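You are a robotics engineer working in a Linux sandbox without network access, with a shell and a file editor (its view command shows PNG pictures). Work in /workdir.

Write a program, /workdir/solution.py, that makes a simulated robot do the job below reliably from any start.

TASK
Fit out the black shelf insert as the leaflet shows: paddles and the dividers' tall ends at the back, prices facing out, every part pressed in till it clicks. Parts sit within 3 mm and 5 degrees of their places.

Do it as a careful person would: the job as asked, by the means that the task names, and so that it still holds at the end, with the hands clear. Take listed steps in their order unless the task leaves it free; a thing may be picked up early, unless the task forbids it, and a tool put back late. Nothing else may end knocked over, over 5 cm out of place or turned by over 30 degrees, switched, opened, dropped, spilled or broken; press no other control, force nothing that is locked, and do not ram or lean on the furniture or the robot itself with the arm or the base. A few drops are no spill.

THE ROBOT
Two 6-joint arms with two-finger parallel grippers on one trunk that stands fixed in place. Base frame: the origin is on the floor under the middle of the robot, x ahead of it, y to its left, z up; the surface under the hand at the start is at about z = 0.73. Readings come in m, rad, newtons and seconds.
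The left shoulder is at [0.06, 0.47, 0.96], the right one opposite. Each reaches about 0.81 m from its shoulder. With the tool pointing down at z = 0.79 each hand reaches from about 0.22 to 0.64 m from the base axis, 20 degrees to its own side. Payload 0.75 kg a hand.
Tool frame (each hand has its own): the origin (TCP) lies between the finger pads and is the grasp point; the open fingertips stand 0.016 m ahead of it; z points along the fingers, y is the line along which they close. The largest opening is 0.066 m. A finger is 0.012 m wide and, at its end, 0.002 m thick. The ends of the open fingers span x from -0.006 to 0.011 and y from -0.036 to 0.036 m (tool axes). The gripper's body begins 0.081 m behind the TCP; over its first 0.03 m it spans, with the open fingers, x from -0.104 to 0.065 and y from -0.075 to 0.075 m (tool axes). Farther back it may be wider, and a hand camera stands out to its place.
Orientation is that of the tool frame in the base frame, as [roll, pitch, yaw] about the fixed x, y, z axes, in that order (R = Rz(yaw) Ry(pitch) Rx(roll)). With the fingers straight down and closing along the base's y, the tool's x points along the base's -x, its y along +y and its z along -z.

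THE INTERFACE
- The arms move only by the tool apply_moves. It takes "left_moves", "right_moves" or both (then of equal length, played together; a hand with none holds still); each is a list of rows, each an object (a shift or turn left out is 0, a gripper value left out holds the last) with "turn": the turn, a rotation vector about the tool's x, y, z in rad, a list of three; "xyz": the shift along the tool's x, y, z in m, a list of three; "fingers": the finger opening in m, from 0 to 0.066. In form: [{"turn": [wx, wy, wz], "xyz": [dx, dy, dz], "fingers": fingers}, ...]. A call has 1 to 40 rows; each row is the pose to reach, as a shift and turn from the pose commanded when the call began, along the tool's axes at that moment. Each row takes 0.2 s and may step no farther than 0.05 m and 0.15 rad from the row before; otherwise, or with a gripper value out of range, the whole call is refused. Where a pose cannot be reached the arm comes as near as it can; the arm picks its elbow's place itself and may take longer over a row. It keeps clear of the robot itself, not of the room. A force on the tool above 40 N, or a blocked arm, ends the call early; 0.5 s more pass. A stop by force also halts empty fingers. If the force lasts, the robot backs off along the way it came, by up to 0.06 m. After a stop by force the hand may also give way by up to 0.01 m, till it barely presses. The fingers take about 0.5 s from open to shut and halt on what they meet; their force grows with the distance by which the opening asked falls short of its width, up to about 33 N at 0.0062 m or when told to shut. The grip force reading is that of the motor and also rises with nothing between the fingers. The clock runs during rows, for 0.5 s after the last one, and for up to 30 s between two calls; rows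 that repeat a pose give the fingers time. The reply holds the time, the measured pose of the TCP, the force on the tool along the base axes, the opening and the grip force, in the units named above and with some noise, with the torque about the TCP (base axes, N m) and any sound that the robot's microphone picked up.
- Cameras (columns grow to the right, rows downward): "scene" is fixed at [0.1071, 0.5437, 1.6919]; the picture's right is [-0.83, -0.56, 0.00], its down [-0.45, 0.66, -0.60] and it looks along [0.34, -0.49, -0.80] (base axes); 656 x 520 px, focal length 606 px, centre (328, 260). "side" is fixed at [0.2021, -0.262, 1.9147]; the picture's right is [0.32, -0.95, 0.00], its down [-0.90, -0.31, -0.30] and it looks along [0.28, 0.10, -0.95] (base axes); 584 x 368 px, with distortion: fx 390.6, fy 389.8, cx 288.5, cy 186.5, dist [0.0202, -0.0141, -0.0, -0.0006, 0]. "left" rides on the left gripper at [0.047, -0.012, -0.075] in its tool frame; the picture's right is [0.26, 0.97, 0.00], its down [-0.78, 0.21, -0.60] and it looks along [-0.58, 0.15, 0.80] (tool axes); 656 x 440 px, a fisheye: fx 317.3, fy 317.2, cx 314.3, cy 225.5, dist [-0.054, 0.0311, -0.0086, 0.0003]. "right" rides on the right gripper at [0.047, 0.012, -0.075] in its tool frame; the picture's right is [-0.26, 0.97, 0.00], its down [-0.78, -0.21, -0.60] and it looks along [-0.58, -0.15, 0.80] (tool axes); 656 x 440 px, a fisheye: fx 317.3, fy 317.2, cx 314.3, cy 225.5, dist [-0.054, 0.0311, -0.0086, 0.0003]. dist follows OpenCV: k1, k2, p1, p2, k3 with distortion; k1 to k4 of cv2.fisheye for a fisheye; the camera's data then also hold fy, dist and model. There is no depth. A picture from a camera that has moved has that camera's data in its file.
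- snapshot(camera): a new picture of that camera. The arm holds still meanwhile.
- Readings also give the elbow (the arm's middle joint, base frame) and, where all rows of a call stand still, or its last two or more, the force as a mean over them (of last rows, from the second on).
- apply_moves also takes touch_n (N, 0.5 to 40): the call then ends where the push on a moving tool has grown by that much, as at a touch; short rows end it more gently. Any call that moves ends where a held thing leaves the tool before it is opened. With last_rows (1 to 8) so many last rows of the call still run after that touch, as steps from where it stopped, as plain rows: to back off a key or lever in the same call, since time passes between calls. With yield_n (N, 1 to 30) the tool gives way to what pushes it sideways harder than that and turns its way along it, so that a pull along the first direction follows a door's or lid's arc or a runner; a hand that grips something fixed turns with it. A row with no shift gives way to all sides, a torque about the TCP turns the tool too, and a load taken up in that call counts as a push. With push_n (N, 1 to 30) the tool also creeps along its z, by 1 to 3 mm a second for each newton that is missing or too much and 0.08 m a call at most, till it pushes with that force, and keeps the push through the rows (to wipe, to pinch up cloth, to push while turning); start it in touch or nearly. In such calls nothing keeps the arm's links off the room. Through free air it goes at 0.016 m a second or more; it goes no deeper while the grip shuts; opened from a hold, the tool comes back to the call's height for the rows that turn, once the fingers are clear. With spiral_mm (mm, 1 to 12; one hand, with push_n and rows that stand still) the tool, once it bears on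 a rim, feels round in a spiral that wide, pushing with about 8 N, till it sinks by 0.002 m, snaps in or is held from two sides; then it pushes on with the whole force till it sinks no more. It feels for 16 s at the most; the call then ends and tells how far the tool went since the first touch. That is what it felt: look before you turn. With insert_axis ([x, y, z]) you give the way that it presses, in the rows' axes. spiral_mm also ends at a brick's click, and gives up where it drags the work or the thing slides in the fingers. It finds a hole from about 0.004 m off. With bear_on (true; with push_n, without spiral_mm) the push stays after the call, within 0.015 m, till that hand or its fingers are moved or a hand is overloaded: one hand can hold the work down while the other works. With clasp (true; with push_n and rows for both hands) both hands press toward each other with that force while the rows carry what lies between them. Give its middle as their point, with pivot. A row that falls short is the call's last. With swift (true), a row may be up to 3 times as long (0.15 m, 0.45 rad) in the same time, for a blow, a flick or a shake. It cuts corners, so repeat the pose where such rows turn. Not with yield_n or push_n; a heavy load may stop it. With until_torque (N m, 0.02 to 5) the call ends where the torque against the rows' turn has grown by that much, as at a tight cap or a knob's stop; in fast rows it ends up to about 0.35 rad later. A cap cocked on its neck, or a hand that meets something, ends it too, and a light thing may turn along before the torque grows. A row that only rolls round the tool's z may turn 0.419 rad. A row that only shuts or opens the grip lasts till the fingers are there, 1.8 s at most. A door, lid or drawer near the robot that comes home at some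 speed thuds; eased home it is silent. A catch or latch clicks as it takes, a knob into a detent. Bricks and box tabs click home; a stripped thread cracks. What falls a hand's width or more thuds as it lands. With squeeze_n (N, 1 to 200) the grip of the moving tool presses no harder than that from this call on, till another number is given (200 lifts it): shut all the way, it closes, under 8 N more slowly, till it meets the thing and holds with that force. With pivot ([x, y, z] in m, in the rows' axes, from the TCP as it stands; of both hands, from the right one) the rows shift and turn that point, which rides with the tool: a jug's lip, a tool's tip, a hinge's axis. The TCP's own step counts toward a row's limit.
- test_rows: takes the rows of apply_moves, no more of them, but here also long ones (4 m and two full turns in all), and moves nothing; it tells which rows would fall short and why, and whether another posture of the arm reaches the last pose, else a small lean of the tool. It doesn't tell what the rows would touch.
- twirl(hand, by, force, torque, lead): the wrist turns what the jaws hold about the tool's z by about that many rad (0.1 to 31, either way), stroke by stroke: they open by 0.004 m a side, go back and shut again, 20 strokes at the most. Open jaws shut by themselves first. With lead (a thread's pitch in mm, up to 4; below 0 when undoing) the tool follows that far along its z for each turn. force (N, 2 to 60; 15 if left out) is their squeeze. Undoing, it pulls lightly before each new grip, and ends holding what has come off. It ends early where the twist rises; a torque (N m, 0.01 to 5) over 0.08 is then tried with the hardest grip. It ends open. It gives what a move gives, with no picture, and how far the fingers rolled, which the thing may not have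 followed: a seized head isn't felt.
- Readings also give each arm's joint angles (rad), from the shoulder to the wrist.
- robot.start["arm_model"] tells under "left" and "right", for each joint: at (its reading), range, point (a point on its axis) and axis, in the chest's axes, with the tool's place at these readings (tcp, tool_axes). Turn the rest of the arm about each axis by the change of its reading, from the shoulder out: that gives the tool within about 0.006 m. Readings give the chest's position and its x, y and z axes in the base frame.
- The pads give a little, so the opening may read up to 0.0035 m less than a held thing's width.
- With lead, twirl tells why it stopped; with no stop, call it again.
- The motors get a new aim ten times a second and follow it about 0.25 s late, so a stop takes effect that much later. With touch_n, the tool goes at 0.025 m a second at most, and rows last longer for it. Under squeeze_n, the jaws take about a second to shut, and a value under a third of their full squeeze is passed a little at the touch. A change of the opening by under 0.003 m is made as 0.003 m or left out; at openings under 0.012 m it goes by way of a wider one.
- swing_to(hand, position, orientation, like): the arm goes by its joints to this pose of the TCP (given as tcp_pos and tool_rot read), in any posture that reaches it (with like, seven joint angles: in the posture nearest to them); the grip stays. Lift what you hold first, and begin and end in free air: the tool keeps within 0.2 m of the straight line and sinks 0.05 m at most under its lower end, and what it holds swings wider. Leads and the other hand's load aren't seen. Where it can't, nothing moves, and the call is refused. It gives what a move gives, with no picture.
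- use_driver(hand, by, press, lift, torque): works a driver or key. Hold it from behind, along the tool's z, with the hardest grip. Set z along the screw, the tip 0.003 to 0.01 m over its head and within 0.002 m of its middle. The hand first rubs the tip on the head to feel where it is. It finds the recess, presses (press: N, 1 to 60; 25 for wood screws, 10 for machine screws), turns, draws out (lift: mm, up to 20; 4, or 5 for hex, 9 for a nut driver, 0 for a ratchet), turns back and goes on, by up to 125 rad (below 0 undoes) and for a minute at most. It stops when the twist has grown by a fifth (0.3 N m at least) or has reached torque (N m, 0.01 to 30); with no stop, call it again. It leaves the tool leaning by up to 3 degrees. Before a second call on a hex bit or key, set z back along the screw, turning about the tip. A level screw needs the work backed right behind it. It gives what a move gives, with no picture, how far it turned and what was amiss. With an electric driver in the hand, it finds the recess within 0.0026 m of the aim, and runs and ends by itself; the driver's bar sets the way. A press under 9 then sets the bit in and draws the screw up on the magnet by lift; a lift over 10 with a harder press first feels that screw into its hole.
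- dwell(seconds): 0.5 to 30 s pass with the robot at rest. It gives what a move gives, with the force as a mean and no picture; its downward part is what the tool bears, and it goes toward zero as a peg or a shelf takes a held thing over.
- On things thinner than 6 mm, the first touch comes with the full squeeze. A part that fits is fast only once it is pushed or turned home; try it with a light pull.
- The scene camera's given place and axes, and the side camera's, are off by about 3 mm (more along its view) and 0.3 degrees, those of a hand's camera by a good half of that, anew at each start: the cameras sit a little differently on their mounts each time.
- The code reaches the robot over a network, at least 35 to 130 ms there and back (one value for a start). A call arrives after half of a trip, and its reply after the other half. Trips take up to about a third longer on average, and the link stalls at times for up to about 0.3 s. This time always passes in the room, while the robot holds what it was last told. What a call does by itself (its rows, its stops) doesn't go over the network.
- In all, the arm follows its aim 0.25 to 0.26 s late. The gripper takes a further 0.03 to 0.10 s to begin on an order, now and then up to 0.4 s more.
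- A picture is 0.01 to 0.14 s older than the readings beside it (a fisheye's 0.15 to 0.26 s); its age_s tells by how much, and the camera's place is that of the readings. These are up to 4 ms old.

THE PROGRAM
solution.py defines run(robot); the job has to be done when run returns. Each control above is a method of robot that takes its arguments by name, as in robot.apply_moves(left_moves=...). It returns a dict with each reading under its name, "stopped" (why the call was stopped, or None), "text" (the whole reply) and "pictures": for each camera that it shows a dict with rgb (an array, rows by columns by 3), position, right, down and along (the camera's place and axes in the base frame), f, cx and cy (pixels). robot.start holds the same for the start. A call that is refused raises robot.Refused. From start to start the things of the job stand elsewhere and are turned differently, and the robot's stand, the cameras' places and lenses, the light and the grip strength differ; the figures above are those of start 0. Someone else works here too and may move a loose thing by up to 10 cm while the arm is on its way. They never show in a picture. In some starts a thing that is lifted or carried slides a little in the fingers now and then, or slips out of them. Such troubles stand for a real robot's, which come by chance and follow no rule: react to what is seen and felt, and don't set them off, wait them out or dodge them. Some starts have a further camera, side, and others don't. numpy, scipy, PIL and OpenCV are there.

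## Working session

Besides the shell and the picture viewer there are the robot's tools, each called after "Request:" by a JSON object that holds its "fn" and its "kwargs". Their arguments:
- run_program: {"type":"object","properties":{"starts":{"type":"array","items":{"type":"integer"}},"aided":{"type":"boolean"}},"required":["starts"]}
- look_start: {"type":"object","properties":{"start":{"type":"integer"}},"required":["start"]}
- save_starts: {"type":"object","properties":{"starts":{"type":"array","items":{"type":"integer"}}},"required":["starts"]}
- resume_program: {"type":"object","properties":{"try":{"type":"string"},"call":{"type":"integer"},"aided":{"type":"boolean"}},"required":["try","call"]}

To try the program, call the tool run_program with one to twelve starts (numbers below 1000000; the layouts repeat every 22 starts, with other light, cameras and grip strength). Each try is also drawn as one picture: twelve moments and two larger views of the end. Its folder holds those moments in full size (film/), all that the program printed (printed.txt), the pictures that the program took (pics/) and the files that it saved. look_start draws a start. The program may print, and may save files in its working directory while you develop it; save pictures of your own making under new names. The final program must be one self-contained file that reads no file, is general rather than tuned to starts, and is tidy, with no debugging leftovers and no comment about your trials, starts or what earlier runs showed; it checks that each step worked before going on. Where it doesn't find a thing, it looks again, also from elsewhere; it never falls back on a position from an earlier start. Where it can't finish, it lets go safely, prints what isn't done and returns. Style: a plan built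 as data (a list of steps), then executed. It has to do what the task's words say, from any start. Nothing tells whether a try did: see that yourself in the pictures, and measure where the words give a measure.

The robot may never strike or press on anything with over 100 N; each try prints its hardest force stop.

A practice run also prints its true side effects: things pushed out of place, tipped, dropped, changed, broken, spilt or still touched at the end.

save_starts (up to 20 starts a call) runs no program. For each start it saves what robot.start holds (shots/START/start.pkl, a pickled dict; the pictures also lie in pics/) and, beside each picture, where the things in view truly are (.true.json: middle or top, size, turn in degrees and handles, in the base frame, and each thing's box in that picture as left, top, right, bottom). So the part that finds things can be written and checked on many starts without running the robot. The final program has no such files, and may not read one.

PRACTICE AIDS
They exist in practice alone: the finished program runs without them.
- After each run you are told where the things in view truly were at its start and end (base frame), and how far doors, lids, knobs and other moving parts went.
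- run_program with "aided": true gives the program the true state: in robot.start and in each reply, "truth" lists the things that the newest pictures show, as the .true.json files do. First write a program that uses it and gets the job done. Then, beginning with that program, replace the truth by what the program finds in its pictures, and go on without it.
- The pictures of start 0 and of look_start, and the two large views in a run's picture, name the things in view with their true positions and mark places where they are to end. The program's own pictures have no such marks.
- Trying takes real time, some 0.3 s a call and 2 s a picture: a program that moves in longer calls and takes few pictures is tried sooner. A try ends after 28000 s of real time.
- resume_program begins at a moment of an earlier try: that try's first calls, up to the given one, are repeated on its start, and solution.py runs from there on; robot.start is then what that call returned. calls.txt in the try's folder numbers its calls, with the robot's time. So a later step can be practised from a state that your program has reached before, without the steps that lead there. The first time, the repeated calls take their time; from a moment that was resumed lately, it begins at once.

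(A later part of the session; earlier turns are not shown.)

```bash
cd /workdir/dev; cat src/g_plan.py
```

```text
# ---------------------------------------------------------------- planning grips and regrips

# A pinch closes along an axis of the part. The pads start at one of its points and are drawn back along
# `out` until the fingers clear the part, and also the table if the part lies on the side given as `rest`.
Pinch = namedtuple('Pinch', 'axis width cost out rest points')
PINCHES = {
    'track': [Pinch(Y, 40, 0.3, (0, 0, 1), 0, [(x, 0, 5) for x in (-55, -40, -25, -10, 10)]),
              Pinch(Y, 38, 0.3, (0, 0, 1), None, [(44.1, 0, 45.5)]),
              Pinch(Z, 6, 0.0, (-1, 0, 0), None, [(-64, 0, 3)])]
    + [pinch for side in (1, -1) for pinch in (
        Pinch(X, 5.2, 0.0, (0, side, 1), None, [(44.1, 12 * side, 50.5)]),
        Pinch(Z, 6, 0.0, (0, side, 0), None, [(x, 10 * side, 3) for x in (-55, -20, 15)]))],
    'divider': [Pinch(Y, 4, 0.0, (-0.5, 0, 1), None, [(-56, 0, 28), (-41, 0, 38), (-24, 0, 47)]),
                Pinch(Y, 4, 0.0, (0, 0, 1), None, [(0, 0, 47), (30, 0, 47)]),
                Pinch(Y, 4, 0.0, (1, 0, 1), None, [(62, 0, 47)])]
    + [Pinch(Z, 4, 0.2, (0, side, 0), None, [(x, 6 * side, 2) for x in (-50, -20, 10, 45)]) for side in (1, -1)],
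    'stop': [Pinch(X, 3.5, 0.0, (0, 0, 1), None, [(0, y, 41) for y in (-17, 0, 17)]),
             Pinch(Y, 58, 0.4, (0, 0, 1), None, [(0, 0, 43)])]
    + [pinch for side in (1, -1) for pinch in (
        Pinch(Y, 58, 0.4, (-side, 0, 0), 1.5 - side / 2, [(0, 0, 18), (0, 0, 24)]),
        Pinch(Z, 9, 0.3, (side, 0, 0), None, [(5 * side, y, 4.5) for y in (-8, 8)]))],
    'tag': [Pinch(X, 7, 0.0, (0, 0, 1), None, [(0, y, 29) for y in (-17, 0, 17)]),
            Pinch(Y, 58, 0.4, (0, 0, 1), None, [(0, 0, 29)])]
    + [pinch for side in (1, -1) for pinch in (
        Pinch(Y, 58, 0.4, (-side, 0, 0), 1.5 - side / 2, [(0, 0, 22)]),
        Pinch(Z, 38, 0.4, (-side, 0, 0), 1.5 - side / 2, [(0, y, 19) for y in (-17, 17)]))],
}
PAD_DOTS = np.array([(x, 0, z) for x in np.arange(-2.8, 10) for z in np.arange(2.5, 16)]) * MM
SHUT_FINGERS = np.vstack([hand_skin(0)[hand_skin(0)[:, Z] > z][::step] for z, step in ((0.008, 1), (-0.03, 3))])
TIP_ROOM = 1.2 * MM
NARROW_SPREAD = 0.006
PUT_COST, PASS_COST = 2.0, 3.0

Grip = namedtuple('Grip', 'hand width cost')  # hand is the tool's pose in the part's frame
Move = namedtuple('Move', 'action arm frame grip')  # take, put, pass or fit, with the part at this frame


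def opening(width, spread=0.016):
    return min(width + spread, OPEN)


@functools.lru_cache(None)
def grips(kind):
    shape, found = SHAPES[kind], []
    for pinch in PINCHES[kind]:
        out, width = unit(np.array(pinch.out, float)), pinch.width * MM
        skin = np.vstack([hand_skin(width + 2.2 * TIP_ROOM), hand_skin(opening(width))])
        for point, lean, side in itertools.product(pinch.points, np.arange(-60, 61, 7.5) * DEG, (1, -1)):
            y, z = side * np.eye(3)[pinch.axis], -rot(pinch.axis, lean) @ out
            hand = pose(np.c_[np.cross(y, z), y, z], np.array(point) * MM) @ shift(-PAD)
            for _ in range(12):
                points = moved(hand, skin)
                room = shape.distance(points, 0.003).min()
                if pinch.rest is not None:
                    room = min(room, moved(RESTS[kind][int(pinch.rest)], points)[:, Z].min())
                if room > 0.97 * TIP_ROOM:
                    break
                hand = shift((TIP_ROOM - room) * out) @ hand
            area = min((shape.distance(moved(hand, PAD_DOTS + [0, face * width / 2, 0]), 0.001) < 1e-4).sum() for face in (1, -1))
            if room > 0.97 * TIP_ROOM and area >= 14:
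                lever = length(moved(hand, PAD) - shape.middle)
                found.append(Grip(hand, width, pinch.cost + (8 + 200 * lever) / area))
    return found


def backed_off(tool, distance, in_air=False):
    """The tool drawn away from a grip along its pads: backward in the air, else upward."""
    across = tool[..., :3, Y]
    return shift(distance * (-tool[..., :3, Z] if in_air else unit(UP - across * across[..., Z:]))) @ tool


def strain(room):
    """A cost that grows as a joint comes near its end."""
    return np.where(room > 0, 1.5 * np.exp(-np.abs(room) / 0.07), np.inf)


def tightness(room):
    """A cost that grows as the room around the hand shrinks."""
    return np.where(room > 0, 0.7 * np.exp(-np.abs(room) / 0.003) + 0.3 * np.exp(-np.abs(room) / 0.015), np.inf)


def shared_costs(costs):
    """From each hold's costs at the stations: for each pair of holds, about the least sum at one station."""
    weights = (np.exp(-20.0 * some.astype(float)) for some in np.array_split(costs, 8, 1))
    with np.errstate(divide='ignore'):
        return np.float32(np.log(sum(some @ some.T for some in weights))) / -20


def pushed(part, fingers, ways):
    """The part's frames, step by step, as it slides before these sets of points that move along these ways."""
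    each, spread = np.arange(len(ways)), length(part.shape.high - part.shape.low) / 3.5
    frames = [np.repeat(part.frame[None], len(ways), 0)]
    for share in np.arange(1, 25) / 24:
        points = fingers + share * ways[:, None]
        gaps = part.shape.distance(moved(inverse(frames[-1]), points), 0.001)
        contacts, steps = points[each, gaps.argmin(1)], ways / 24 * (gaps.min(1) < 0)[:, None]
        levers = (contacts - moved(frames[-1], part.shape.middle)) * [1, 1, 0]
        turns = np.cross(levers, steps)[:, Z] / (spread ** 2 + length(levers) ** 2)
        frames.append(shift(contacts + steps) @ pose(rot(Z, turns)) @ shift(-contacts) @ frames[-1])
    return np.array(frames)


class Planner:
    """Finds the cheapest chain of grips from where a part is to its seat, by way of the table or from hand to hand."""

    def __init__(self, room):
        self.room = room
        self.failures = []  # arms and tool poses at which a move went wrong

    def grudge(self, arm, tool):
        """A cost for coming near to where a move went wrong."""
        spans = [apart(tool, failed) for other, failed in self.failures if other is arm]
        return sum(0.6 * np.exp(-(distance / 0.04) ** 2 - (angle / 0.35) ** 2) for distance, angle in spans)

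    @contextlib.contextmanager
    def trying(self, arm, tool):
        """Keeps this pose among the failures unless what is done there ends well."""
        self.failures.append((arm, tool))
        yield
        self.failures.pop()

    @functools.lru_cache(1)
    def stations(self, kind):
        """Poses of a part on the table and poses in the air between the hands."""
        front = self.room.insert.frame[X, 3] + SHAPES['insert'].low[X]
        spots = [pose(rot(Z, yaw * DEG), [front + x, y, self.room.table]) @ rest for rest in RESTS[kind][:3]
                 for x in (-0.11, -0.06, 0, 0.07) for y in np.arange(-0.42, 0.43, 0.06) for yaw in range(0, 360, 15)]
        middles = self.room.random.uniform([front - 0.1, -0.05, 0.11], [front - 0.06, 0.05, 0.16], (2000, 3))
        meetings = pose(Rotation.random(len(middles), 0).as_matrix(), middles + self.room.table * UP)
        return np.array(spots), meetings @ shift(-SHAPES[kind].middle)

    def sensible(self, grip, tools, in_air=False):
        """Whether the open hand clears the table in these poses, and stands so that it can be drawn back."""
        lowest = (tools[:, Z, :3] @ hand_shape(round(opening(grip.width) / MM)).corners.T + tools[:, Z, 3:]).min(1) - self.room.table
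        return (lowest > 0.05) & (tools[:, Z, Z] < 0.3) if in_air else (lowest > 0.0007) & (np.abs(tools[:, Z, Y]) < 0.65)

    def rough_costs(self, arm, grip, frames, in_air):
        """What the joints' ranges and the table alone make of this grip with the part at these frames."""
        tools, costs = frames @ grip.hand, np.full(len(frames), np.inf)
        fit = self.sensible(grip, tools, in_air)
        ends = tools[fit], backed_off(tools[fit], APPROACH, in_air)
        costs[fit] = strain(np.minimum(*(joint_room(arm.solve(end)) for end in ends)))
        return costs if in_air else costs + 3 * np.maximum(np.abs(tools[:, Z, Y]) - 0.35, 0)

    def cost(self, arm, grip, part, frame, in_air=False, extra=(), spread=0.016, reserve=0.0, slack=0.0):
        """The cost of coming to this grip, or of leaving it, with the part at this frame."""
        frame = shift(slack * UP) @ frame
        cost = self.rough_costs(arm, grip, frame[None], in_air)[0]
        if np.isinf(cost):
            return cost
        qs = arm.solve(np.array([backed_off(frame @ grip.hand, share * APPROACH, in_air) for share in (0, 0.3, 0.6, 1)]))
        cost += 60 * max(reserve - joint_room(qs[0]), 0) + self.grudge(arm, frame @ grip.hand)
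        things = [thing for thing in self.room.things if thing is not part] + list(extra)
        room = self.room.clearance(arm, qs, things, opening(grip.width, spread), limit=0.03).min()
        own = Thing(part.kind, frame).distance(moved(arm.tool(qs), hand_skin(opening(grip.width))), 0.002).min()
        return cost + tightness(room + slack if own > 0.5 * TIP_ROOM or arm.held and arm.held.grip is grip else 0)

    @functools.lru_cache(1)
    def tables(self, kind):
        """For every arm and grip: the rough costs at the stations, and the cost of meeting every other grip."""
        holds = list(itertools.product(self.room.arms, grips(kind)))
        meetings = np.float32([self.meeting_costs(grip, kind) for grip in grips(kind)])
        never = np.full_like(meetings, np.inf)
        return (*(np.array([np.float16(self.rough_costs(arm, grip, frames, in_air)) for arm, grip in holds])
                  for frames, in_air in zip(self.stations(kind), (False, True))),
                np.block([[never, meetings], [meetings, never]]))

    @functools.lru_cache(1)
    def open_hands(self, kind):
        return np.array([moved(grip.hand, hand_skin(opening(grip.width))[::7]) for grip in grips(kind)])

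    def meeting_costs(self, grip, kind):
        hand = Thing('arm', grip.hand, hand_shape(round(opening(grip.width) / MM)))
        return 3 * tightness(hand.distance(self.open_hands(kind), 0.04).min(1) - 0.01)

    def grounded(self, part):
        """The part's frame, set right on the table if it was measured a little above or below it."""
        height = moved(part.frame, part.shape.corners)[:, Z].min() - self.room.table
        return shift(-height * (height < 0.005) * UP) @ part.frame

    def crowding(self, part, spots):
        """The cost of setting the part down at these spots, by how near other things are."""
        points = moved(spots, part.shape.points[::len(part.shape.points) // 25]) * [1, 1, 0] + (self.room.table + 0.006) * UP
        things = [thing for thing in self.room.things if thing is not part]
        room = np.min([thing.distance(points, 0.08).min(1) for thing in things], 0)
        return np.where(room > 0.02, np.exp(-np.abs(room - 0.02) / 0.02), np.inf) + 0.5 * np.abs(spots[:, Y, 3] - part.middle[Y])

    def way_down(self, arm):
        """A frame for the held part on a free spot, as low as its grip allows; None if there is none."""
        part, grip, _ = arm.held
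        spots, middle = self.stations(part.kind)[0], shift(part.shape.middle)
        frames = spots @ middle @ from_twist(self.room.random.normal(size=(len(spots), 6)) * np.repeat([0.4, 0], 3)) @ inverse(middle)
        hand = moved(grip.hand, hand_shape(round(opening(grip.width) / MM)).corners)
        lowest = np.minimum(moved(frames, part.shape.corners)[..., Z].min(1), moved(frames, hand)[..., Z].min(1) - 0.006)
        frames = shift(np.outer(self.room.table - lowest, UP)) @ frames
        costs = self.rough_costs(arm, grip, frames, False) + self.crowding(part, frames) + 50 * moved(frames, middle[:3, 3])[:, Z]
        return next((frame for frame in frames[np.argsort(costs)[:60]] if np.isfinite(self.cost(arm, grip, part, frame))), None)

    def strokes(self, arm, part):
        """Random tool poses with the shut fingertips beside the part, and level shifts toward it, that the arm can do."""
        random, count = self.room.random, 30000
        x, y, _ = part.middle - arm.base[:3, 3]
        outward, least = np.arctan2(y, x), 1.4 * (np.hypot(x, y) > 0.6)
        ways = rot(Z, outward + random.uniform(least, 2 * np.pi - least, count))[..., X] * random.uniform(0.03, 0.08, (count, 1))
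        tips = random.choice(moved(part.frame, part.shape.points), count) - 0.012 * UP - unit(ways) * random.uniform(0.008, 0.03, (count, 1))
        turns = (rot(Z, random.normal(outward, 0.5, count)) @ rot(Y, -random.uniform(0, 1.1, count)) @ DOWN
                 @ rot(Z, random.uniform(-np.pi, np.pi, count)))
        tools = pose(turns, tips) @ shift(-FINGERTIP)
        lowest = (tools[:, Z, :3] @ hand_shape(0).corners.T + tools[:, Z, 3:]).min(1)
        tools[:, Z, 3] += np.maximum(self.room.table - lowest, 0)
        ends = [shift(way + height * UP) @ tools for way in (0 * ways, ways) for height in (0, 0.04)]
        usable = np.nonzero(np.min([joint_room(arm.solve(end)) for end in ends], 0) > 0.005)[0][:2000]
        clear = [part.distance(moved(tools[usable], SHUT_FINGERS) + height * UP, 0.005).min(1) > 0.003 for height in (0, 0.01, 0.02)]
        usable = usable[np.all(clear, 0)][:500]
        return tools[usable], ways[usable]

    def awkwardness(self, part, frames):
        """A cost for the part at these frames, by how hard it is to take and how far the wrist has to reach for it."""
        cost, reach = 2.5, 1.0
        for arm, grip in itertools.product(self.room.arms, grips(part.kind)):
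            tools = frames @ grip.hand
            wrists = moved(tools, -HAND_LENGTH * UP) - arm.base[:3, 3]
            cost = np.minimum(cost, self.rough_costs(arm, grip, frames, False) + grip.cost)
            reach = np.minimum(reach, np.where(self.sensible(grip, tools), length(wrists), 1.0))
        return cost + 30 * np.maximum(reach - 0.5, 0)

    def pushes(self, part):
        """Strokes that should bring the part to a better place, best first: arm, tool pose, shift and the part's end."""
        room, options = self.room, []
        others = [thing for thing in room.things if thing is not part]
        for arm in room.arms:
            tools, ways = self.strokes(arm, part)
            if len(tools):
                fingers, aside = moved(tools, SHUT_FINGERS) + 0.002 * UP, np.cross(unit(ways), UP)[:, None]
                slides = np.array([pushed(part, fingers + error * aside, ways)[::6] for error in (-0.005, 0.005)])
                points = moved(slides, part.shape.points[::len(part.shape.points) // 40]) + 0.004 * UP
                edges = room.insert.frame[:2, 3] + TABLE_EDGES
                gaps = np.min([thing.distance(points, 0.08).min(-1) for thing in others]
                              + [np.minimum(points[..., :2] - edges[0], edges[1] - points[..., :2]).min((-1, -2)) - 0.02], 0).min(0)
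                costs = np.max([self.awkwardness(part, slide[-1]) for slide in slides], 0) + 1.5 * np.exp(-gaps[-1] / 0.03)
                costs += self.grudge(arm, tools) + 0.3 * strain(joint_room(arm.solve(tools)))
                free = gaps.min(0) > np.minimum(gaps[0], 0.008) - 0.002
                options += [(costs[i], arm, tools[i], ways[i], slides[0, -1, i]) for i in np.nonzero(free)[0]]
        for _, arm, tool, way, end in sorted(options, key=lambda option: option[0]):
            path = [0.03 * UP] + [share * way + 0.004 * UP for share in np.linspace(0, 1, 6)]
            if room.clearance(arm, arm.solve(shift(path) @ tool), others, 0.0).min() > 0.003:
                yield arm, tool, way, end

    def plan(self, part, seats):
        """The cost and the moves that bring the part to one of these frames; no moves if there is no way."""
        holds = list(itertools.product(self.room.arms, grips(part.kind)))
        holder = self.room.holder(part)
        if holder:
            holds.append((holder, holder.held.grip))
            first = np.r_[np.full(len(holds) - 1, np.inf), 0]
        else:
            frame = self.grounded(part)
            first = np.array([self.cost(arm, grip, part, frame) + grip.cost for arm, grip in holds])
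        last = np.array([[self.cost(arm, grip, part, seat, spread=NARROW_SPREAD, reserve=0.05) for seat in seats] for arm, grip in holds])
        if np.isinf(first.min() + last.min()):
            return np.inf, []
        if (first + last.min(1)).min() < first.min() + last.min() + PUT_COST:
            chain, moves = [np.argmin(first + last.min(1))], []
            cost = (first + last.min(1)).min()
        else:
            cost, chain, moves = self.regrips(part, holds, first, last.min(1))
            if not chain:
                return np.inf, []
        take = [] if holder else [Move('take', holds[chain[0]][0], part.frame, holds[chain[0]][1])]
        return cost, take + moves + [Move('fit', holds[chain[-1]][0], seats[last[chain[-1]].argmin()], holds[chain[-1]][1])]

    def regrips(self, part, holds, first, last):
        """Searches the chains of holds by their rough costs, and checks the best one's links until one stands."""
        spots, meetings = self.stations(part.kind)
        on_table, in_air, pairs = self.tables(part.kind)
        if len(holds) > len(pairs):
            arm, grip = holds[-1]
            on_table = np.vstack([on_table, np.float16(self.rough_costs(arm, grip, spots, False))])
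            in_air = np.vstack([in_air, np.float16(self.rough_costs(arm, grip, meetings, True))])
            pairs = np.pad(pairs, (0, 1), constant_values=np.inf)
            pairs[-1, :-1] = np.where([other is arm for other, _ in holds[:-1]], np.inf, np.tile(self.meeting_costs(grip, part.kind), 2))
        on_table = on_table + np.float16(self.crowding(part, spots) / 2)
        links = np.stack([shared_costs(on_table) + PUT_COST, shared_costs(in_air) + PASS_COST + pairs], -1)
        links += np.float32([grip.cost for _, grip in holds])[:, None]
        checked = {}
        for _ in range(150):
            cheapest, totals, befores = np.minimum(links[..., 0], links[..., 1]), [np.float32(first)], []
            for _ in range(3):
                sums = totals[-1][:, None] + cheapest
                befores.append(sums.argmin(0))
                totals.append(sums.min(0))
            totals = np.array(totals) + last
            if np.isinf(totals.min()):
                break
            depth, end = np.unravel_index(totals.argmin(), totals.shape)
            chain = [end]
            for before in befores[:depth][::-1]:
                chain.insert(0, before[chain[0]])
            keys = [(a, b, links[a, b].argmin()) for a, b in zip(chain, chain[1:])]
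            extra = 0
            for a, b, airborne in set(keys) - set(checked):
                frames, costs = (meetings, in_air) if airborne else (spots, on_table)
                rise, checked[a, b, airborne] = self.check_link(part, holds[a], holds[b], frames, np.float32(costs[a]) + costs[b], airborne)
                links[a, b, airborne] += rise
                extra += rise
            if extra < 0.7:
                return totals.min() + extra, chain, [move for key in keys for move in checked[key]]
        return np.inf, [], []

    def check_link(self, part, giver, taker, frames, rough, in_air):
        """How much dearer than thought the best station is for this change of grip, and its moves."""
        best, frame = np.inf, None
        for i in np.argsort(rough)[:10]:
            if rough[i] < best - 0.2:
                cost = rough[i]
                for (arm, grip), (other, other_grip) in ((giver, taker), (taker, giver)):
                    if np.isfinite(cost):
                        bodies = other.bodies(other.solve(frames[i] @ other_grip.hand))[:2] if in_air else []
                        cost += self.cost(arm, grip, part, frames[i], in_air, bodies) - self.rough_costs(arm, grip, frames[i:i + 1], in_air)[0]
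                if cost < best:
                    best, frame = cost, frames[i]
        moves = [Move('hold_out' if in_air else 'put', giver[0], frame, giver[1]),
                 Move('take_over' if in_air else 'take', taker[0], frame, taker[1])]
        return max(best - rough.min() - 1.0, 0), moves
```

```bash
cd /workdir/dev; cat src/h_eyes.py src/i_hands.py
```

```text
# ---------------------------------------------------------------- looking around

TABLE_GUESS = 0.73
STOCK = {'rack': 1, 'tag': 3, 'track': 3, 'divider': 4, 'stop': 3}


class Eyes:
    """Moves the hands about and takes pictures; calibrates the arms and finds the things."""

    def __init__(self, robot):
        self.robot = robot
        self.arms = [Arm(robot, name) for name in ('left', 'right')]
        self.room = Room(self.arms)
        self.fixed_cameras = [name for name in ('scene', 'side') if name in robot.start['pictures']]
        self.lenses = {}  # a view from each hand, for what its camera can show
        self.first_views = []  # the pictures taken before anything is touched

    def snap(self, arm, doubt=CAMERA_DOUBT):
        picture = self.robot.snapshot(camera=arm.name)['pictures'][arm.name]
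        if arm.camera is None:
            arm.camera = arm.given_camera = inverse(arm.read_tool) @ picture_frame(picture)
        arm.reading = posture(inverse(arm.shoulder) @ picture_frame(picture) @ inverse(arm.given_camera))
        return View(picture, arm.tool() @ arm.camera, doubt, self.arms, arm)

    def snap_fixed(self):
        pictures = [self.robot.snapshot(camera=name)['pictures'][name] for name in self.fixed_cameras]
        return [View(picture, picture_frame(picture), FIXED_CAMERA_DOUBT, self.arms) for picture in pictures]

    def step_clear(self, arm, fingers=None):
        """Draws the hand out of a tight place, far enough for the fingers to go to this opening; tells whether it moved."""
        path = self.room.way_out(arm, [arm.gap] if fingers is None else np.linspace(arm.gap, fingers, 4))
        if path is not None:
            arm.go(path, 0.04, free=False)
        return path is not None

    def travel(self, arm, goal, fingers=None):
        """Brings the arm to this posture with the fingers at this opening; tells whether there was a way."""
        if arm.astray:
            arm.swing(arm.q)
        if self.step_clear(arm, fingers):
            self.step_clear(arm, fingers)
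        if fingers is not None and abs(fingers - arm.gap) > 0.0015:
            arm.grip(fingers)
        way = self.room.route(arm, goal)
        if way is not None:
            arm.go(*way)
        return way is not None

    def park(self, arm):
        if length(arm.q - self.room.home(arm)) > 0.1 and not self.travel(arm, self.room.home(arm)):
            raise Setback(f'the {arm.name} arm has no way back')

    def visit(self, arm, points, distance, earlier=(), wander=-0.06):
        """Brings the arm's camera to where it shows these points; tells whether there was such a place."""
        hiding = [thing for thing in self.room.things if thing.kind == 'unseen' or thing.distance(points).min() < MM]
        return any(self.travel(arm, q, OPEN) for factor in (1, 1.3, 1.8)
                   for q in self.room.vantages(arm, points, factor * distance, self.lenses[arm], earlier, hiding, wander)[:3])

    def find_insert(self):
        """Finds the insert roughly, as a dark rectangle on a light ground."""
        for arm in self.arms:
            arm.swing(self.room.home(arm))
        for arm in self.arms:
            arm.grip(OPEN)
            self.lenses[arm] = self.snap(arm, UNCALIBRATED_DOUBT)
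        size = SHAPES['insert'].high - SHAPES['insert'].low
        cell, height = 0.004, TABLE_GUESS + INSERT_HEIGHT * MM
        ground = np.stack(np.meshgrid(np.arange(0.25, 0.9, cell), np.arange(-0.55, 0.55, cell), height, indexing='ij'), -1)[:, :, 0]
        patch = np.stack(np.meshgrid(*[np.arange(-50, 51) * cell] * 2, 0, indexing='ij'), -1)[:, :, 0]
        for look in (self.snap_fixed, self.sweep_hands):
            total, weight = 0, 0
            for view in look():
                shown = view.shows(ground.reshape(-1, 3)).reshape(ground.shape[:2])
                light = sample(view.image, view.project(ground)).max(2)
                if shown.sum() > 100:
                    dark = np.clip(6 * (0.75 - light / np.percentile(light[shown], 80)), -1, 1)
                    total, weight = total + dark * shown, weight + shown
            dark, best = np.float32(total / np.maximum(weight, 1)), (1.0, None)
            for yaw in np.arange(-44, 45, 2) * DEG:
                beyond = (np.abs(patch @ rot(Z, yaw)) - size / 2)[..., :2].max(2)
                inner, rim = beyond < 0, (beyond > 0) & (beyond < 0.035)
                scores = cv2.filter2D(dark, -1, inner / inner.sum() - rim / rim.sum(), borderType=cv2.BORDER_CONSTANT)
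                middle = ground[np.unravel_index(scores.argmax(), scores.shape)]
                if scores.max() > best[0]:
                    best = scores.max(), pose(rot(Z, yaw), middle) @ shift(-SHAPES['insert'].middle * [1, 1, 0])
            if best[1] is not None:
                self.room.insert = Thing('insert', best[1])
                self.room.things = [self.room.insert]
                print(best)
                return
        raise Setback('the insert is not to be seen')

    def sweep_hands(self):
        """Pictures of the table from high up, for as long as nothing on it is known."""
        views = []
        for arm in self.arms:
            for y, yaw in ((0.3, 0.0), (0.15, 0.6), (0.15, -0.6)):
                arm.slide(pose(rot(Z, yaw) @ DOWN, [0.36, y * arm.side, 1.05]), 0.15)
                views.append(self.snap(arm, UNCALIBRATED_DOUBT))
            arm.go([self.room.home(arm)], 0.15)
        return views

    def unseen_things(self, centre=None, radius=1.0):
        """Stand-ins for loose parts that may lie around there, and for the leaflet until it has been found."""
        room = self.room
        layer = Shape([box((-radius / MM, radius / MM), (-radius / MM, radius / MM), (0, 62))], step=500)
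        unseen = [Thing('unseen', shift(np.r_[(room.insert.middle if centre is None else centre)[:2], room.table]), layer)]
        if not room.all_of('leaflet'):
            behind = Shape([prism(Y, (-380, 380), [(70, 0), (400, 0), (400, 290), (215, 290)])], step=500)
            unseen.append(Thing('unseen', room.insert.frame, behind))
        return unseen

    @contextlib.contextmanager
    def wary(self, centre=None, radius=1.0):
        """For a while, the arms keep clear of the things that may lie unseen."""
        things = self.room.things
        self.room.things = things + self.unseen_things(centre, radius)
        try:
            yield
        finally:
            self.room.things = things

    def calibrate(self):
        """Finds each arm's joint offsets, and its camera's and shoulder's true place, from views of the insert."""
        self.find_insert()
        room, insert = self.room, self.room.insert
        room.things = [insert] + self.unseen_things()
        points = moved(insert.frame, insert.shape.points[::25])
        shots = []
        for arm in self.arms:
            for _ in range(14):
                own = [view for owner, _, view, _ in shots if owner is arm]
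                if len(own) == 8:
                    break
                if self.visit(arm, points, 0.19, own[-2:], wander=0.12):
                    view = self.snap(arm, UNCALIBRATED_DOUBT)
                    if match_insert(view, insert, 44 if len(own) < 3 else 20):
                        shots.append((arm, arm.reading, view, inverse(insert.frame) @ view.frame))
                        self.fit_arms(shots)
            self.park(arm)
        misses = self.fit_arms(shots) if shots else []
        shots = [shot for shot, miss in zip(shots, misses) if miss < 2.5]
        print(np.round(misses,1), [(a.offset*1e3).round() for a in self.arms], insert.frame[:3,3], to_twist(insert.frame)[2])
        if any(sum(shot[0] is arm for shot in shots) < 5 for arm in self.arms):
            raise Setback('the views of the insert do not agree')
        self.fit_arms(shots)
        room.things = [insert, Thing('brackets', insert.frame)]
        for _, _, view, camera in shots:
            view.frame = insert.frame @ camera
        self.first_views = [view for _, _, view, _ in shots]

    def survey(self, arm, points, distance, most):
        """Pictures from this arm until nearly all the points are shown three times."""
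        views = []
        for _ in range(most):
            shown = sum((view.shows(points) & (length(points - view.frame[:3, 3]) < 1.7 * distance) for view in views),
                        np.zeros(len(points)))
            if (shown >= 3).mean() > 0.95 or not self.visit(arm, points, distance, views):
                break
            views.append(self.snap(arm))
        self.park(arm)
        return views

    def look_over(self, centre, radius):
        """Pictures of the table around this point, from both hands and the fixed cameras."""
        room, insert = self.room, self.room.insert
        step = min(0.03, radius / 6)
        ground = np.stack(np.meshgrid(np.arange(-0.3, 0.23, step), np.arange(-0.55, 0.56, step), 0), -1).reshape(-1, 3)
        wanted = (ground[:, X] < -0.11) | (np.abs(ground[:, Y]) > 0.12) if radius > 0.5 else ground[:, X] < 1
        ground = moved(insert.frame, ground[wanted])
        ground = ground[length((ground - centre)[:, :2]) < radius]
        views = []
        for arm in self.arms:
            self.park(arm)
        with self.wary(centre, radius):
            for arm in self.arms:
                own = ground[arm.side * (ground[:, Y] - insert.frame[Y, 3]) > -0.04]
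                if len(own) > 0.2 * len(ground):
                    views += self.survey(arm, own, 0.24, 13 if radius > 0.5 else 6)
        views += self.snap_fixed()
        for view in views[-len(self.fixed_cameras):]:
            pin(view, insert, room.things)
        return views

    def note_leaflet(self, views):
        if not self.room.all_of('leaflet'):
            self.room.things += filter(None, [find_leaflet(views, self.room.insert, self.room.table)])

    def missing(self):
        """How many loose things have not been found."""
        return sum(count - len(self.room.all_of(kind)) for kind, count in STOCK.items())

    def take_stock(self, centre=None, radius=1.0, earlier=()):
        """Finds the loose things anew, around this point or on the whole table."""
        room = self.room
        centre = room.insert.middle if centre is None else centre

        def in_doubt(thing):
            return thing.kind in STOCK and not (thing.seated or room.holder(thing)) and length((thing.middle - centre)[:2]) < radius

        views = self.look_over(centre, radius)
        self.note_leaflet(views + list(earlier))
        doubted = list(filter(in_doubt, room.things))
        room.things = [thing for thing in room.things if thing not in doubted or still_there(thing, views, room.things)]
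        low, high = (np.clip(centre[:2] + way * (radius + 0.03), *(room.insert.frame[:2, 3] + TABLE_EDGES)) for way in (-1, 1))
        sweep = Sweep(views, low, high, room.table)
        self.find_missing(sweep, views, earlier)
        if self.missing() and doubted:  # a thing that was mistaken for another may hide that one
            things, missing = room.things, self.missing()
            room.things = [thing for thing in things if not in_doubt(thing)]
            self.find_missing(sweep, views, earlier)
            room.things = room.things if self.missing() < missing else things
        for tag in filter(in_doubt, room.all_of('tag')):
            face_label(tag, views, room.things)
        trace('stock', room.things, views)
        return views

    def find_missing(self, sweep, views, earlier):
        room = self.room

        def known():
            return [thing for thing in room.things if thing.kind != 'brackets']

        for kind, count in STOCK.items():
            for rack in room.all_of('rack') * (kind == 'tag'):
                room.things += [tag for tag in racked_tags(rack, views, known())
                                if tag.colour not in [other.colour for other in room.things]]
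            if len(room.all_of(kind)) < count:
                room.things += detect(kind, count - len(room.all_of(kind)), sweep, views + list(earlier), known(), room.random)

    def fit_arms(self, shots):
        """Makes the arms' models agree with the cameras' poses seen from the insert; returns each shot's miss."""
        insert, start = self.room.insert, self.room.insert.frame
        doubts = np.r_[np.tile([0.02] * 3 + [0.06] * 3 + [0.003] * 3 + [0.003] * 3 + [0.004] * 3 + [0.002] * 3, 2), [0.05] * 4]
        whiten = [np.linalg.cholesky(np.linalg.inv(np.linalg.inv(view.certainty) + np.diag((0.6 * CAMERA_DOUBT) ** 2))).T
                  for _, _, view, _ in shots]

        def apply(values):
            values = values * doubts
            for arm, own in zip(self.arms, values[:36].reshape(2, 18)):
                arm.offset = own[:6]
                arm.camera = arm.given_camera @ from_twist(own[6:12])
                arm.base = arm.shoulder @ from_twist(own[12:])
            insert.frame = shift(values[36:39]) @ start @ pose(rot(Z, values[39]))
            cameras = np.array([arm.tool(reading + arm.offset) @ arm.camera for arm, reading, _, _ in shots])
            twists = to_twist(inverse(insert.frame @ np.array([shot[3] for shot in shots])) @ cameras)
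            return (np.array(whiten) @ twists[..., None])[..., 0]

        fit = least_squares(lambda values: np.r_[apply(values).ravel(), values], np.zeros(40), loss='soft_l1', f_scale=2)
        return np.sqrt((apply(fit.x) ** 2).mean(1))


def match_insert(view, insert, reach):
    """Finds the view's pose from the insert, which may show this many pixels from where it is expected."""
    edges = view.edges(insert, most=300)
    if len(edges.points) < 100:
        return False
    image = cv2.GaussianBlur(view.image.mean(2), (0, 0), 1.5)
    slopes = np.dstack([cv2.Sobel(image, cv2.CV_32F, *order) / 8 * (view.sight == FREE_SIGHT) for order in ((1, 0), (0, 1))])
    steps = np.arange(-reach, reach + 1, 2)
    shifts = np.stack(np.meshgrid(steps, steps), -1).reshape(-1, 1, 2)
    middle, best = edges.pixels.mean(0), (-np.inf, None)
    for turn, scale in itertools.product(np.linspace(-0.08, 0.08, 5) * reach / 44, (0.96, 1, 1.04)):
        pixels = (edges.pixels - middle) @ rot(Z, turn)[:2, :2] * scale + middle + shifts
        rises = (sample(slopes, pixels, cv2.INTER_NEAREST) * edges.normals).sum(2) * np.sign(edges.contrast)
        scores = np.tanh(rises / 4).sum(1)
        if scores.max() > best[0]:
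            best = scores.max(), pixels[scores.argmax()]
    local = moved(inverse(view.frame) @ insert.frame, edges.points)
    twist = least_squares(lambda t: np.r_[(view.lens(moved(from_twist(t), local)) - best[1]).ravel(), 100 * t[:3], 1000 * t[3:]],
                          np.zeros(6)).x
    view.frame = view.frame @ inverse(from_twist(twist))
    (view.frame, told), = align(Thing('insert', insert.frame), [view], [], insert.frame, [1e-6] * 6, reaches=(6, 6, 4, 3, 3, 2, 2))
    view.certainty = view.certainty + told
    share = agreement(insert, [view], [])[0]
    print('insert',round(share,2),end='; ')
    return share > 0.5
# ---------------------------------------------------------------- taking, setting down and handing over

RESTING_DOUBT = [0.02, 0.02, 0.1, 0.006, 0.006, 0.0013]
HELD_DOUBT = [0.02, 0.06, 0.02, 0.003, 0.0012, 0.003]


def outline(thing):
    return moved(thing.frame, thing.shape.points[::len(thing.shape.points) // 50])


def fit_in_views(part, views, others, frame, doubt, changes):
    """Fits the part from where it is thought to be and from the best of these changes; returns each view's agreement.

    The pose is given as the last view has it.
    """
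    start, cameras, results = part.frame, [view.frame for view in views], []
    for guess in [start] + search(part, views, others, changes, 0.001, 3):
        part.frame = guess
        fitted = align(part, views, others, frame, doubt, start)
        for view, (camera, _) in zip(views, fitted):
            view.frame = camera
        shares, counts = np.array([agreement(part, [view], others) for view in views]).T
        surprise = length(to_twist(inverse(frame) @ part.frame @ inverse(start) @ frame) / doubt)
        merit = np.average(shares, weights=counts + 1) - min(surprise, 3) * 3 / (counts.sum() + 30)
        results.append((merit, cameras[-1] @ inverse(views[-1].frame) @ part.frame, np.where(counts > 30, shares, np.nan)))
        for view, camera in zip(views, cameras):
            view.frame = camera
    trace('guesses', start, results)
    _, part.frame, shares = max(results, key=lambda result: result[0])
    return shares


def too_poor(shares, least):
    """Whether some views show the part, and none of them agrees this well."""
    return (shares < least).any() and not (shares >= least).any()


class Hands(Eyes):
    """The moves that a planner's chain is made of. Each checks its outcome and raises a Setback if it failed."""

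    def __init__(self, robot):
        super().__init__(robot)
        self.planner = Planner(self.room)

    def reach(self, arm, tool, fingers=None):
        goal = arm.solve(tool)
        if joint_room(goal) < -0.03 or not self.travel(arm, goal, fingers):
            raise Setback(f'the {arm.name} arm finds no way there')

    def refit(self, part, views, expected):
        """Corrects a lying part's pose by these views."""
        part.frame = expected
        frame = level_at(part)
        shares = fit_in_views(part, views, self.room.things, frame, RESTING_DOUBT,
                              changes_about(frame, yaw=(9 * DEG, DEG), x=(0.012, 0.0012), y=(0.012, 0.0012)))
        trace('refit', part, views, expected, self.room.things, shares)
        if (shares < 0.33).any() or too_poor(shares, LEAST_AGREEMENT[part.kind]):
            part.frame = expected
            raise Lost(part)

    def measure_held(self, arm, views):
        """Finds where the held part sits in the fingers."""
        held, tool = arm.held, arm.tool()
        before, frame = tool @ held.place, tool @ shift(PAD)
        held.part.frame = before
        shares = fit_in_views(held.part, views, self.room.things, frame, HELD_DOUBT,
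                              changes_about(frame, pitch=(24 * DEG, 1.5 * DEG), x=(0.015, 0.0015), z=(0.015, 0.0015)))
        trace('held', held.part, views, before, self.room.things, shares)
        if len(views) > 1 and too_poor(shares, 0.39):
            held.part.frame = before
            raise Setback(f'the {held.part.kind} does not show in the fingers as expected')
        place = inverse(tool) @ held.part.frame
        arm.held = held._replace(place=place)
        distance, angle = apart(held.grip.hand @ shift(PAD), inverse(place) @ shift(PAD))
        if distance > 0.005 or angle > 6 * DEG:
            arm.held = Held(held.part, held.grip._replace(hand=inverse(place)), place)
            raise Setback(f'the {held.part.kind} sits otherwise in the fingers than planned')

    def take(self, part, move):
        arm, grip = move.arm, move.grip
        self.park(self.room.other(arm))
        expected, views = settled(part, self.room.table), []
        last_view = self.lenses[arm].placed(backed_off(part.frame @ grip.hand, APPROACH) @ arm.camera)
        if self.visit(arm, outline(part), 0.16, [last_view]):
            views.append(self.snap(arm, 1.5 * CAMERA_DOUBT))
            self.refit(part, views, expected)
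        self.reach(arm, backed_off(part.frame @ grip.hand, APPROACH), opening(grip.width))
        self.refit(part, views + [self.snap(arm)], expected)
        if np.isinf(self.planner.cost(arm, grip, part, self.planner.grounded(part), slack=0.0015)):
            raise Setback(f'the {part.kind} lies otherwise than planned')
        self.close_on(arm, part, grip)
        arm.slide(backed_off(arm.tool(), APPROACH), 0.04)
        self.measure_held(arm, [self.snap(arm)])

    def close_on(self, arm, part, grip, in_air=False):
        tool = part.frame @ grip.hand
        arm.slide(backed_off(tool, 0.018, in_air))
        arm.slide(tool, 0.03, free=False)
        miss = to_twist(inverse(tool) @ arm.tool())[3:]
        trace('close', arm, tool)
        if length(miss) > 0.005:
            raise Lost(part)
        arm.grip(0)
        trace('shut', arm, tool)
        if not arm.grasps(grip.width):
            raise Lost(part)
        arm.held = Held(part, grip, shift(miss * [-1, 0, -1]) @ inverse(grip.hand))

    def let_go(self, arm, spread=0.016, in_air=False):
        held, arm.held = arm.held, None
        arm.grip(opening(held.grip.width, spread))
        if in_air or not self.step_clear(arm):
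            arm.slide(backed_off(arm.tool(), APPROACH, in_air), 0.04)

    def put(self, part, move):
        self.bring_over(move.arm, move.frame)
        self.measure_held(move.arm, [self.snap(move.arm)])
        self.set_down(move.arm, move.frame)

    def put_away(self, arm):
        """Sets the held part down wherever it can."""
        frame = self.planner.way_down(arm)
        if frame is None:
            raise Setback(f'there is no place to set the {arm.held.part.kind} down')
        with self.planner.trying(arm, frame @ arm.held.grip.hand):
            self.bring_over(arm, frame)
            self.set_down(arm, frame)

    def bring_over(self, arm, frame):
        self.park(self.room.other(arm))
        self.reach(arm, shift(0.03 * UP) @ frame @ inverse(arm.held.place))

    def set_down(self, arm, frame):
        part, tool = arm.held.part, frame @ inverse(arm.held.place)
        arm.slide(shift(0.008 * UP) @ tool)
        arm.slide(shift(-0.004 * UP) @ tool, 0.02, free=False)
        arm.relax()
        trace('put', arm, tool)
        part.frame = shift((part.frame - frame)[:3, 3]) @ frame
        self.let_go(arm)

    def hold_out(self, part, move):
        self.park(self.room.other(move.arm))
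        self.reach(move.arm, move.frame @ inverse(move.arm.held.place))

    def take_over(self, part, move):
        arm, grip, giver = move.arm, move.grip, self.room.other(move.arm)
        views = [self.snap(giver, 1.5 * CAMERA_DOUBT)]
        if self.visit(arm, outline(part), 0.16):
            views.append(self.snap(arm, 1.5 * CAMERA_DOUBT))
            self.measure_held(giver, views)
        self.reach(arm, backed_off(part.frame @ grip.hand, APPROACH, True), opening(grip.width))
        self.measure_held(giver, views + [self.snap(arm)])
        self.close_on(arm, part, grip, in_air=True)
        self.let_go(giver, in_air=True)
        views = [self.snap(giver, 1.5 * CAMERA_DOUBT), self.snap(arm)]
        self.park(giver)
        self.measure_held(arm, views)
```

```bash
cd /workdir/dev; cat src/j_fit.py src/k_job.py
```

```text
# ---------------------------------------------------------------- pressing in

PRESS_FORCES = (14, 22, 29, 35)
HOVER = 0.012
STRETCH = 0.0009  # how much farther out the soft arm gets as it lets a part down
PROUD = 0.0018  # how high a part stands in its seat until it clicks
SEATED_DOUBT = [0.02, 0.02, 0.02, 0.0015, 0.0015, 0.0015]

# Where shut fingertips may bear on a part, each with the axis of the narrow edge there, if any.
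TOPS = {'track': [((-10, 0, 6), None), ((10, 0, 6), None)], 'divider': [((0, 0, 60), X), ((-15, 0, 60), X)],
        'stop': [((0, 0, 51.6), Y)], 'tag': [((0, 0, 38), Y)]}


def seat_miss(part, seat):
    """How far the part's foot is beside its seat, and how high above it, at its worst corner."""
    foot = part.shape.corners[part.shape.corners[:, Z] < 1e-6]
    offsets = moved(inverse(seat) @ part.frame, foot) - foot
    return np.abs(offsets[:, :2]).max(), offsets[:, Z].max()


class Fitter(Hands):
    """The moves at the insert, and those made with shut fingertips."""

    def pinned_views(self, arms):
        views = [self.snap(arm, 1.5 * CAMERA_DOUBT) for arm in arms]
        for view in views:
            pin(view, self.room.insert, self.room.things)
        return views

    def fit(self, part, move):
        """Lowers the held part into its seat and presses it till it clicks, through the grip or else with the fingertips."""
        arm, seat, watcher = move.arm, move.frame, self.room.other(move.arm)
        self.bring_over(arm, seat)
        self.visit(watcher, outline(Thing(part.kind, shift(HOVER * UP) @ seat)), 0.19, self.pinned_views([arm]))
        self.measure_held(arm, self.pinned_views([watcher, arm]))
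        self.listen()
        for _ in range(4):
            self.lower(arm, seat)
            tips_clear = moved(inverse(seat) @ arm.tool(), hand_skin(arm.gap))[:, Z].min() > 0.007
            central = length(moved(inverse(arm.held.place), PAD)[:2]) < 0.032
            if seat_miss(part, seat)[1] < 0.0045 and tips_clear and central:
                self.press(arm, PRESS_FORCES[:2])
            if self.clicked():
                break
            self.measure_held(arm, self.pinned_views([watcher, arm]))
            beside, above = seat_miss(part, seat)
            trace('down', beside, above)
            if beside < 0.002 and above < 0.0048:
                break
            arm.slide(shift(0.012 * UP) @ arm.tool(), 0.03)
        else:
            raise Setback(f'the {part.kind} does not go into its seat')
        self.let_go(arm, NARROW_SPREAD)
        self.check_seat(part, seat, self.pinned_views([watcher, arm]))

    def listen(self):
        for arm in self.arms:
            arm.clicked = False

    def clicked(self):
        """Whether there was a click since the listening began."""
        return any(arm.clicked for arm in self.arms)

    def lower(self, arm, seat):
        """Lines the held part up just over the ribs, and lets it down."""
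        part, bias = arm.held.part, np.zeros(3)

        def tool(height):
            return shift(height * UP + bias) @ seat @ inverse(arm.held.place)

        for attempt in range(4):
            arm.slide(tool(HOVER + 0.01))
            arm.slide(tool(HOVER - 0.002), 0.03)
            if attempt == 0:
                self.measure_held(arm, self.pinned_views([self.room.other(arm), arm]))
            trace('hover', seat_miss(part, seat), (part.frame - seat)[:3, 3])
            if seat_miss(part, seat)[0] < 0.0011:
                break
            bias = bias - 0.4 * (attempt > 0) * (part.frame - seat)[:3, 3] * [1, 1, 0]
        bias = bias + STRETCH * unit((arm.base - seat)[:3, 3] * [1, 1, 0])
        for depth in (0.003, 0.006):
            arm.slide(tool(-depth), 0.02, free=False)
            trace('lowered', seat_miss(part, seat), (part.frame - seat)[:3, 3])
            if seat_miss(part, seat)[1] < 0.004:
                break
            bias = bias - 0.6 * (part.frame - seat)[:3, 3] * [1, 1, 0]

    def press(self, arm, forces):
        """Presses ever harder till there is a click or the arm's force limit is met, then lets up."""
        with contextlib.suppress(Setback):
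            for force in forces:
                if not self.clicked():
                    arm.press(force)
                    trace('press %d' % force, arm)
        arm.relax()

    def check_seat(self, part, seat, views):
        """Notes the part as seated if it has clicked and the pictures show it in its place."""
        clicked = self.clicked()
        before = part.frame = shift((not clicked) * PROUD * UP) @ seat
        shares = fit_in_views(part, views, self.room.things, seat, SEATED_DOUBT,
                              changes_about(seat, yaw=(4 * DEG, DEG), x=(0.006, 0.0015), y=(0.006, 0.0015), z=(0.006, 0.003)))
        trace('seat', part, views, before, self.room.things, shares)
        beside, above = seat_miss(part, seat)
        if not (shares > 0.3).any() and not clicked:
            raise Lost(part)
        part.seated = clicked and beside < 0.003 and above < 0.004
        if part.seated:
            part.frame = seat

    def touches(self, part):
        """Arms and tool poses, best first, whose shut fingertips bear on top of the part."""
        room, found = self.room, []
        turns = np.array([rot(Z, azimuth * DEG) @ rot(X, lean * DEG) @ rot(Y, tip * DEG) @ DOWN
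                          for azimuth in range(0, 360, 10) for lean in range(-48, 49, 8) for tip in range(-48, 49, 12)])
        for rank, (point, edge) in enumerate(TOPS[part.kind]):
            usable = turns if edge is None else turns[(np.abs(turns[:, Z, X]) < 0.1) & (np.abs(turns[:, :, X] @ part.frame[:3, edge]) < 0.8)]
            tips = hand_skin(0)[hand_skin(0)[:, Z] > FINGERTIP[Z] - 1e-4] @ np.swapaxes(usable, 1, 2)
            low = tips[..., Z] < tips[..., Z].min(1, keepdims=True) + 1e-4
            tools = pose(usable, moved(part.frame, np.array(point) * MM) - (tips * low[..., None]).sum(1) / low.sum(1)[:, None])
            for arm in self.arms:
                qs = arm.solve(shift(np.outer([0.03, 0.002], UP))[:, None] @ tools)
                costs = strain(joint_room(qs).min(0) - 0.02) + 2 * (1 + tools[:, Z, Z]) + 0.4 * rank
                costs += self.planner.grudge(arm, tools)
                found += [(costs[i], arm, tools[i], qs[:, i]) for i in np.nonzero(np.isfinite(costs))[0]]
        others = [thing for thing in room.things if thing is not part]
        for _, arm, tool, qs in sorted(found, key=lambda option: option[0])[:300]:
            if (room.clearance(arm, qs, others, 0.0).min() > 0.002
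                    and room.clearance(arm, arm.solve(shift(0.004 * UP) @ tool), [part], 0.0)[0] > 0.001):
                yield arm, tool

    def bring_fingertips(self, options):
        """Brings shut fingertips over the first of these arms' tool poses that there is a way to; returns that option."""
        for arm, tool, *rest in itertools.islice(options, 3):
            self.park(self.room.other(arm))
            if self.travel(arm, arm.solve(shift(0.03 * UP) @ tool), 0.0):
                return arm, tool, *rest
        raise Setback('no fingertip reaches the part')

    def press_home(self, part, seat):
        """Presses a part that stands in its seat with the shut fingertips."""
        part.frame = seat
        arm, tool = self.bring_fingertips(self.touches(part))
        watcher = self.room.other(arm)
        with self.planner.trying(arm, tool):
            self.visit(watcher, outline(part), 0.19)
            self.check_seat(part, seat, self.pinned_views([watcher]))
            if seat_miss(part, seat)[0] > 0.0035:
                raise Setback(f'the {part.kind} is not in its seat')
            arm.slide(shift(0.012 * UP) @ tool)
            arm.slide(shift(-0.002 * UP) @ tool, 0.02, free=False)
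            trace('poke', arm, tool)
            self.press(arm, PRESS_FORCES)
            arm.slide(shift(0.03 * UP) @ arm.tool(), 0.04)
            self.check_seat(part, seat, self.pinned_views([watcher]))
            if not part.seated:
                raise Setback(f'the {part.kind} has not clicked in')

    def nudge(self, part):
        """Pushes a part that no grip reaches to a better place, and has it looked for again."""
        with contextlib.suppress(Setback):
            arm, tool, way, end = self.bring_fingertips(self.planner.pushes(part))
            self.planner.failures.append((arm, tool))
            arm.slide(tool, 0.03, free=False)
            arm.slide(shift(way) @ tool, 0.03, free=False)
            trace('drag', arm, shift(way) @ tool)
            trace('pushed', way, part.middle, moved(end, part.shape.middle), to_twist(end @ inverse(part.frame))[2] / DEG * MM)
            part.frame = end
            arm.slide(shift(0.04 * UP) @ arm.tool(), 0.04)
# ---------------------------------------------------------------- the job

TRIES = 16


class Job(Fitter):
    """The steps of the plan. Each may be run again from whatever state a failed try has left."""

    def __init__(self, robot):
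        super().__init__(robot)
        self.tag_colours = {}
        self.losses = self.presses = self.fumbles = 0  # counted within a step

    def find_parts(self):
        """Looks over the table, up to three times while something is missing."""
        for _ in range(3):
            self.first_views += self.take_stock(earlier=self.first_views)
            if not self.missing():
                break

    def read_leaflet(self):
        """Reads the tags' colours; where that fails, looks at the leaflet from elsewhere for the next try."""
        room = self.room
        points = moved(room.insert.frame, box((0.15, 0.2), np.arange(-0.2, 0.21, 0.04), (0.03, 0.09)))
        for leaflet in room.all_of('leaflet'):
            order = read_tag_order(leaflet, best_views(leaflet, self.first_views, room.things, 5), room.things)
            if order:
                self.tag_colours, self.first_views = dict(zip(LANES, order)), []
                return
            room.things.remove(leaflet)
        with self.wary():
            self.first_views = [view for arm in self.arms for view in self.survey(arm, points, 0.25, 4)]
        self.note_leaflet(self.first_views)
        raise Setback('the leaflet cannot be read')

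    def candidates(self, kind, lane):
        colour = self.tag_colours[lane] if kind == 'tag' else None
        parts = [part for part in self.room.all_of(kind) if not part.seated and part.colour == colour]
        return [part for part in parts if self.room.holder(part)] or parts

    def install(self, kind, x, y):
        """Brings a part of this kind to its seat, which is given in mm in the insert's frame, and presses it in."""
        turns = (0, np.pi) if kind == 'stop' else (0,)
        seats = [self.room.insert.frame @ pose(rot(Z, turn), [x * MM, y * MM, 0]) for turn in turns]
        if not self.candidates(kind, y):
            self.take_stock()
        parts = self.candidates(kind, y)
        if not parts:
            raise Setback(f'no {kind} is to be seen')
        for part, seat in itertools.product(parts, seats):
            if self.presses < 3 and not self.room.holder(part) and np.less(seat_miss(part, seat), (0.003, 0.005)).all():
                self.presses += 1
                return self.press_home(part, seat)
        (cost, moves), part = min(((self.planner.plan(part, seats), part) for part in parts), key=lambda option: option[0][0])
        trace('plan', kind, y, cost, [(m.action, m.arm.name, round(m.grip.width * 1e3)) for m in moves])
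        self.presses = 0
        if not moves:
            holder = self.room.holder(part)
            self.put_away(holder) if holder else self.nudge(part)
            raise Lost(part)
        for move in moves:
            trace('move', move.action)
            with self.planner.trying(move.arm, move.frame @ move.grip.hand):
                getattr(self, move.action)(part, move)
        if not part.seated:
            self.press_home(part, moves[-1].frame)

    def clear_hands(self):
        for arm in self.arms:
            if arm.held:
                self.put_away(arm)
            self.park(arm)

    def recover(self, setback):
        """Frees the hands from what they touch, and looks for a part that has gone astray."""
        room = self.room
        lost = setback.part if isinstance(setback, Lost) and not room.holder(setback.part) else None
        for arm in self.arms:
            if arm.held:
                arm.grip(0)
                if not arm.grasps(arm.held.grip.width):
                    lost, arm.held = arm.held.part, None
        for arm in self.arms:
            if room.insert and room.clearance(arm, arm.q, room.around(arm), load=arm.load())[0] < 0.01:
                if not arm.held:
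                    arm.grip(opening(arm.gap, 0.008))
                self.step_clear(arm)
            if arm.astray:
                arm.swing(arm.q)
        holder = next((arm for arm in self.arms if arm.held), None)
        self.fumbles = (self.fumbles + 1) * bool(holder)
        if self.fumbles > 3:
            lost = holder.held.part
            self.put_away(holder)
            self.fumbles = 0
        if lost in room.things:
            missing, self.losses = self.missing(), self.losses + 1
            try:
                for arm in self.arms:
                    self.park(arm)
            finally:
                room.things.remove(lost)
            if self.losses % 4:
                self.take_stock(lost.middle, 0.17)
            if self.missing() > missing:
                self.take_stock()

    def persist(self, step):
        """Tries a step again and again, recovering in between; tells whether it worked."""
        self.planner.failures, setback = [], None
        self.losses = self.presses = self.fumbles = 0
        self.listen()
        for _ in range(TRIES):
            try:
                if setback:
                    self.recover(setback)
                step.action(self, *step.arguments)
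                return True
            except (Setback, self.robot.Refused) as trouble:
                print(f'Setback: {trouble}')
                setback = trouble
        return False


Step = namedtuple('Step', 'name action arguments', defaults=[()])

# The leaflet's order of kinds; within a kind, the seats that are hardest to reach come first.
SEATS = ([('track', 0, y) for y in (0, -70, 70)] + [('divider', 0, y) for y in (35, 105, -35, -105)]
         + [('stop', STOP_ROW, y) for y in (70, 0, -70)] + [('tag', TAG_ROW, y) for y in (-70, 0, 70)])
PLAN = [Step('find the insert and calibrate the arms on it', Job.calibrate),
        Step('find the parts', Job.find_parts),
        Step('read the leaflet', Job.read_leaflet),
        *[Step(f'fit the {kind} {y} mm left of the middle', Job.install, (kind, x, y)) for kind, x, y in SEATS],
        Step('draw the hands back', Job.clear_hands)]


def carry_out(job, plan):
    """Runs the steps in their order and returns those that are not done; the last one is run in any case."""
    for i, step in enumerate(plan):
        if not job.persist(step):
            return plan[i:-1] + ([] if job.room.insert is None or job.persist(plan[-1]) else plan[-1:])
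    return []


def run(robot):
    left = carry_out(Job(robot), PLAN)
    for step in left:
        print(f'Not done: {step.name}')
    if not left:
        print('All parts have clicked into their seats.')
```

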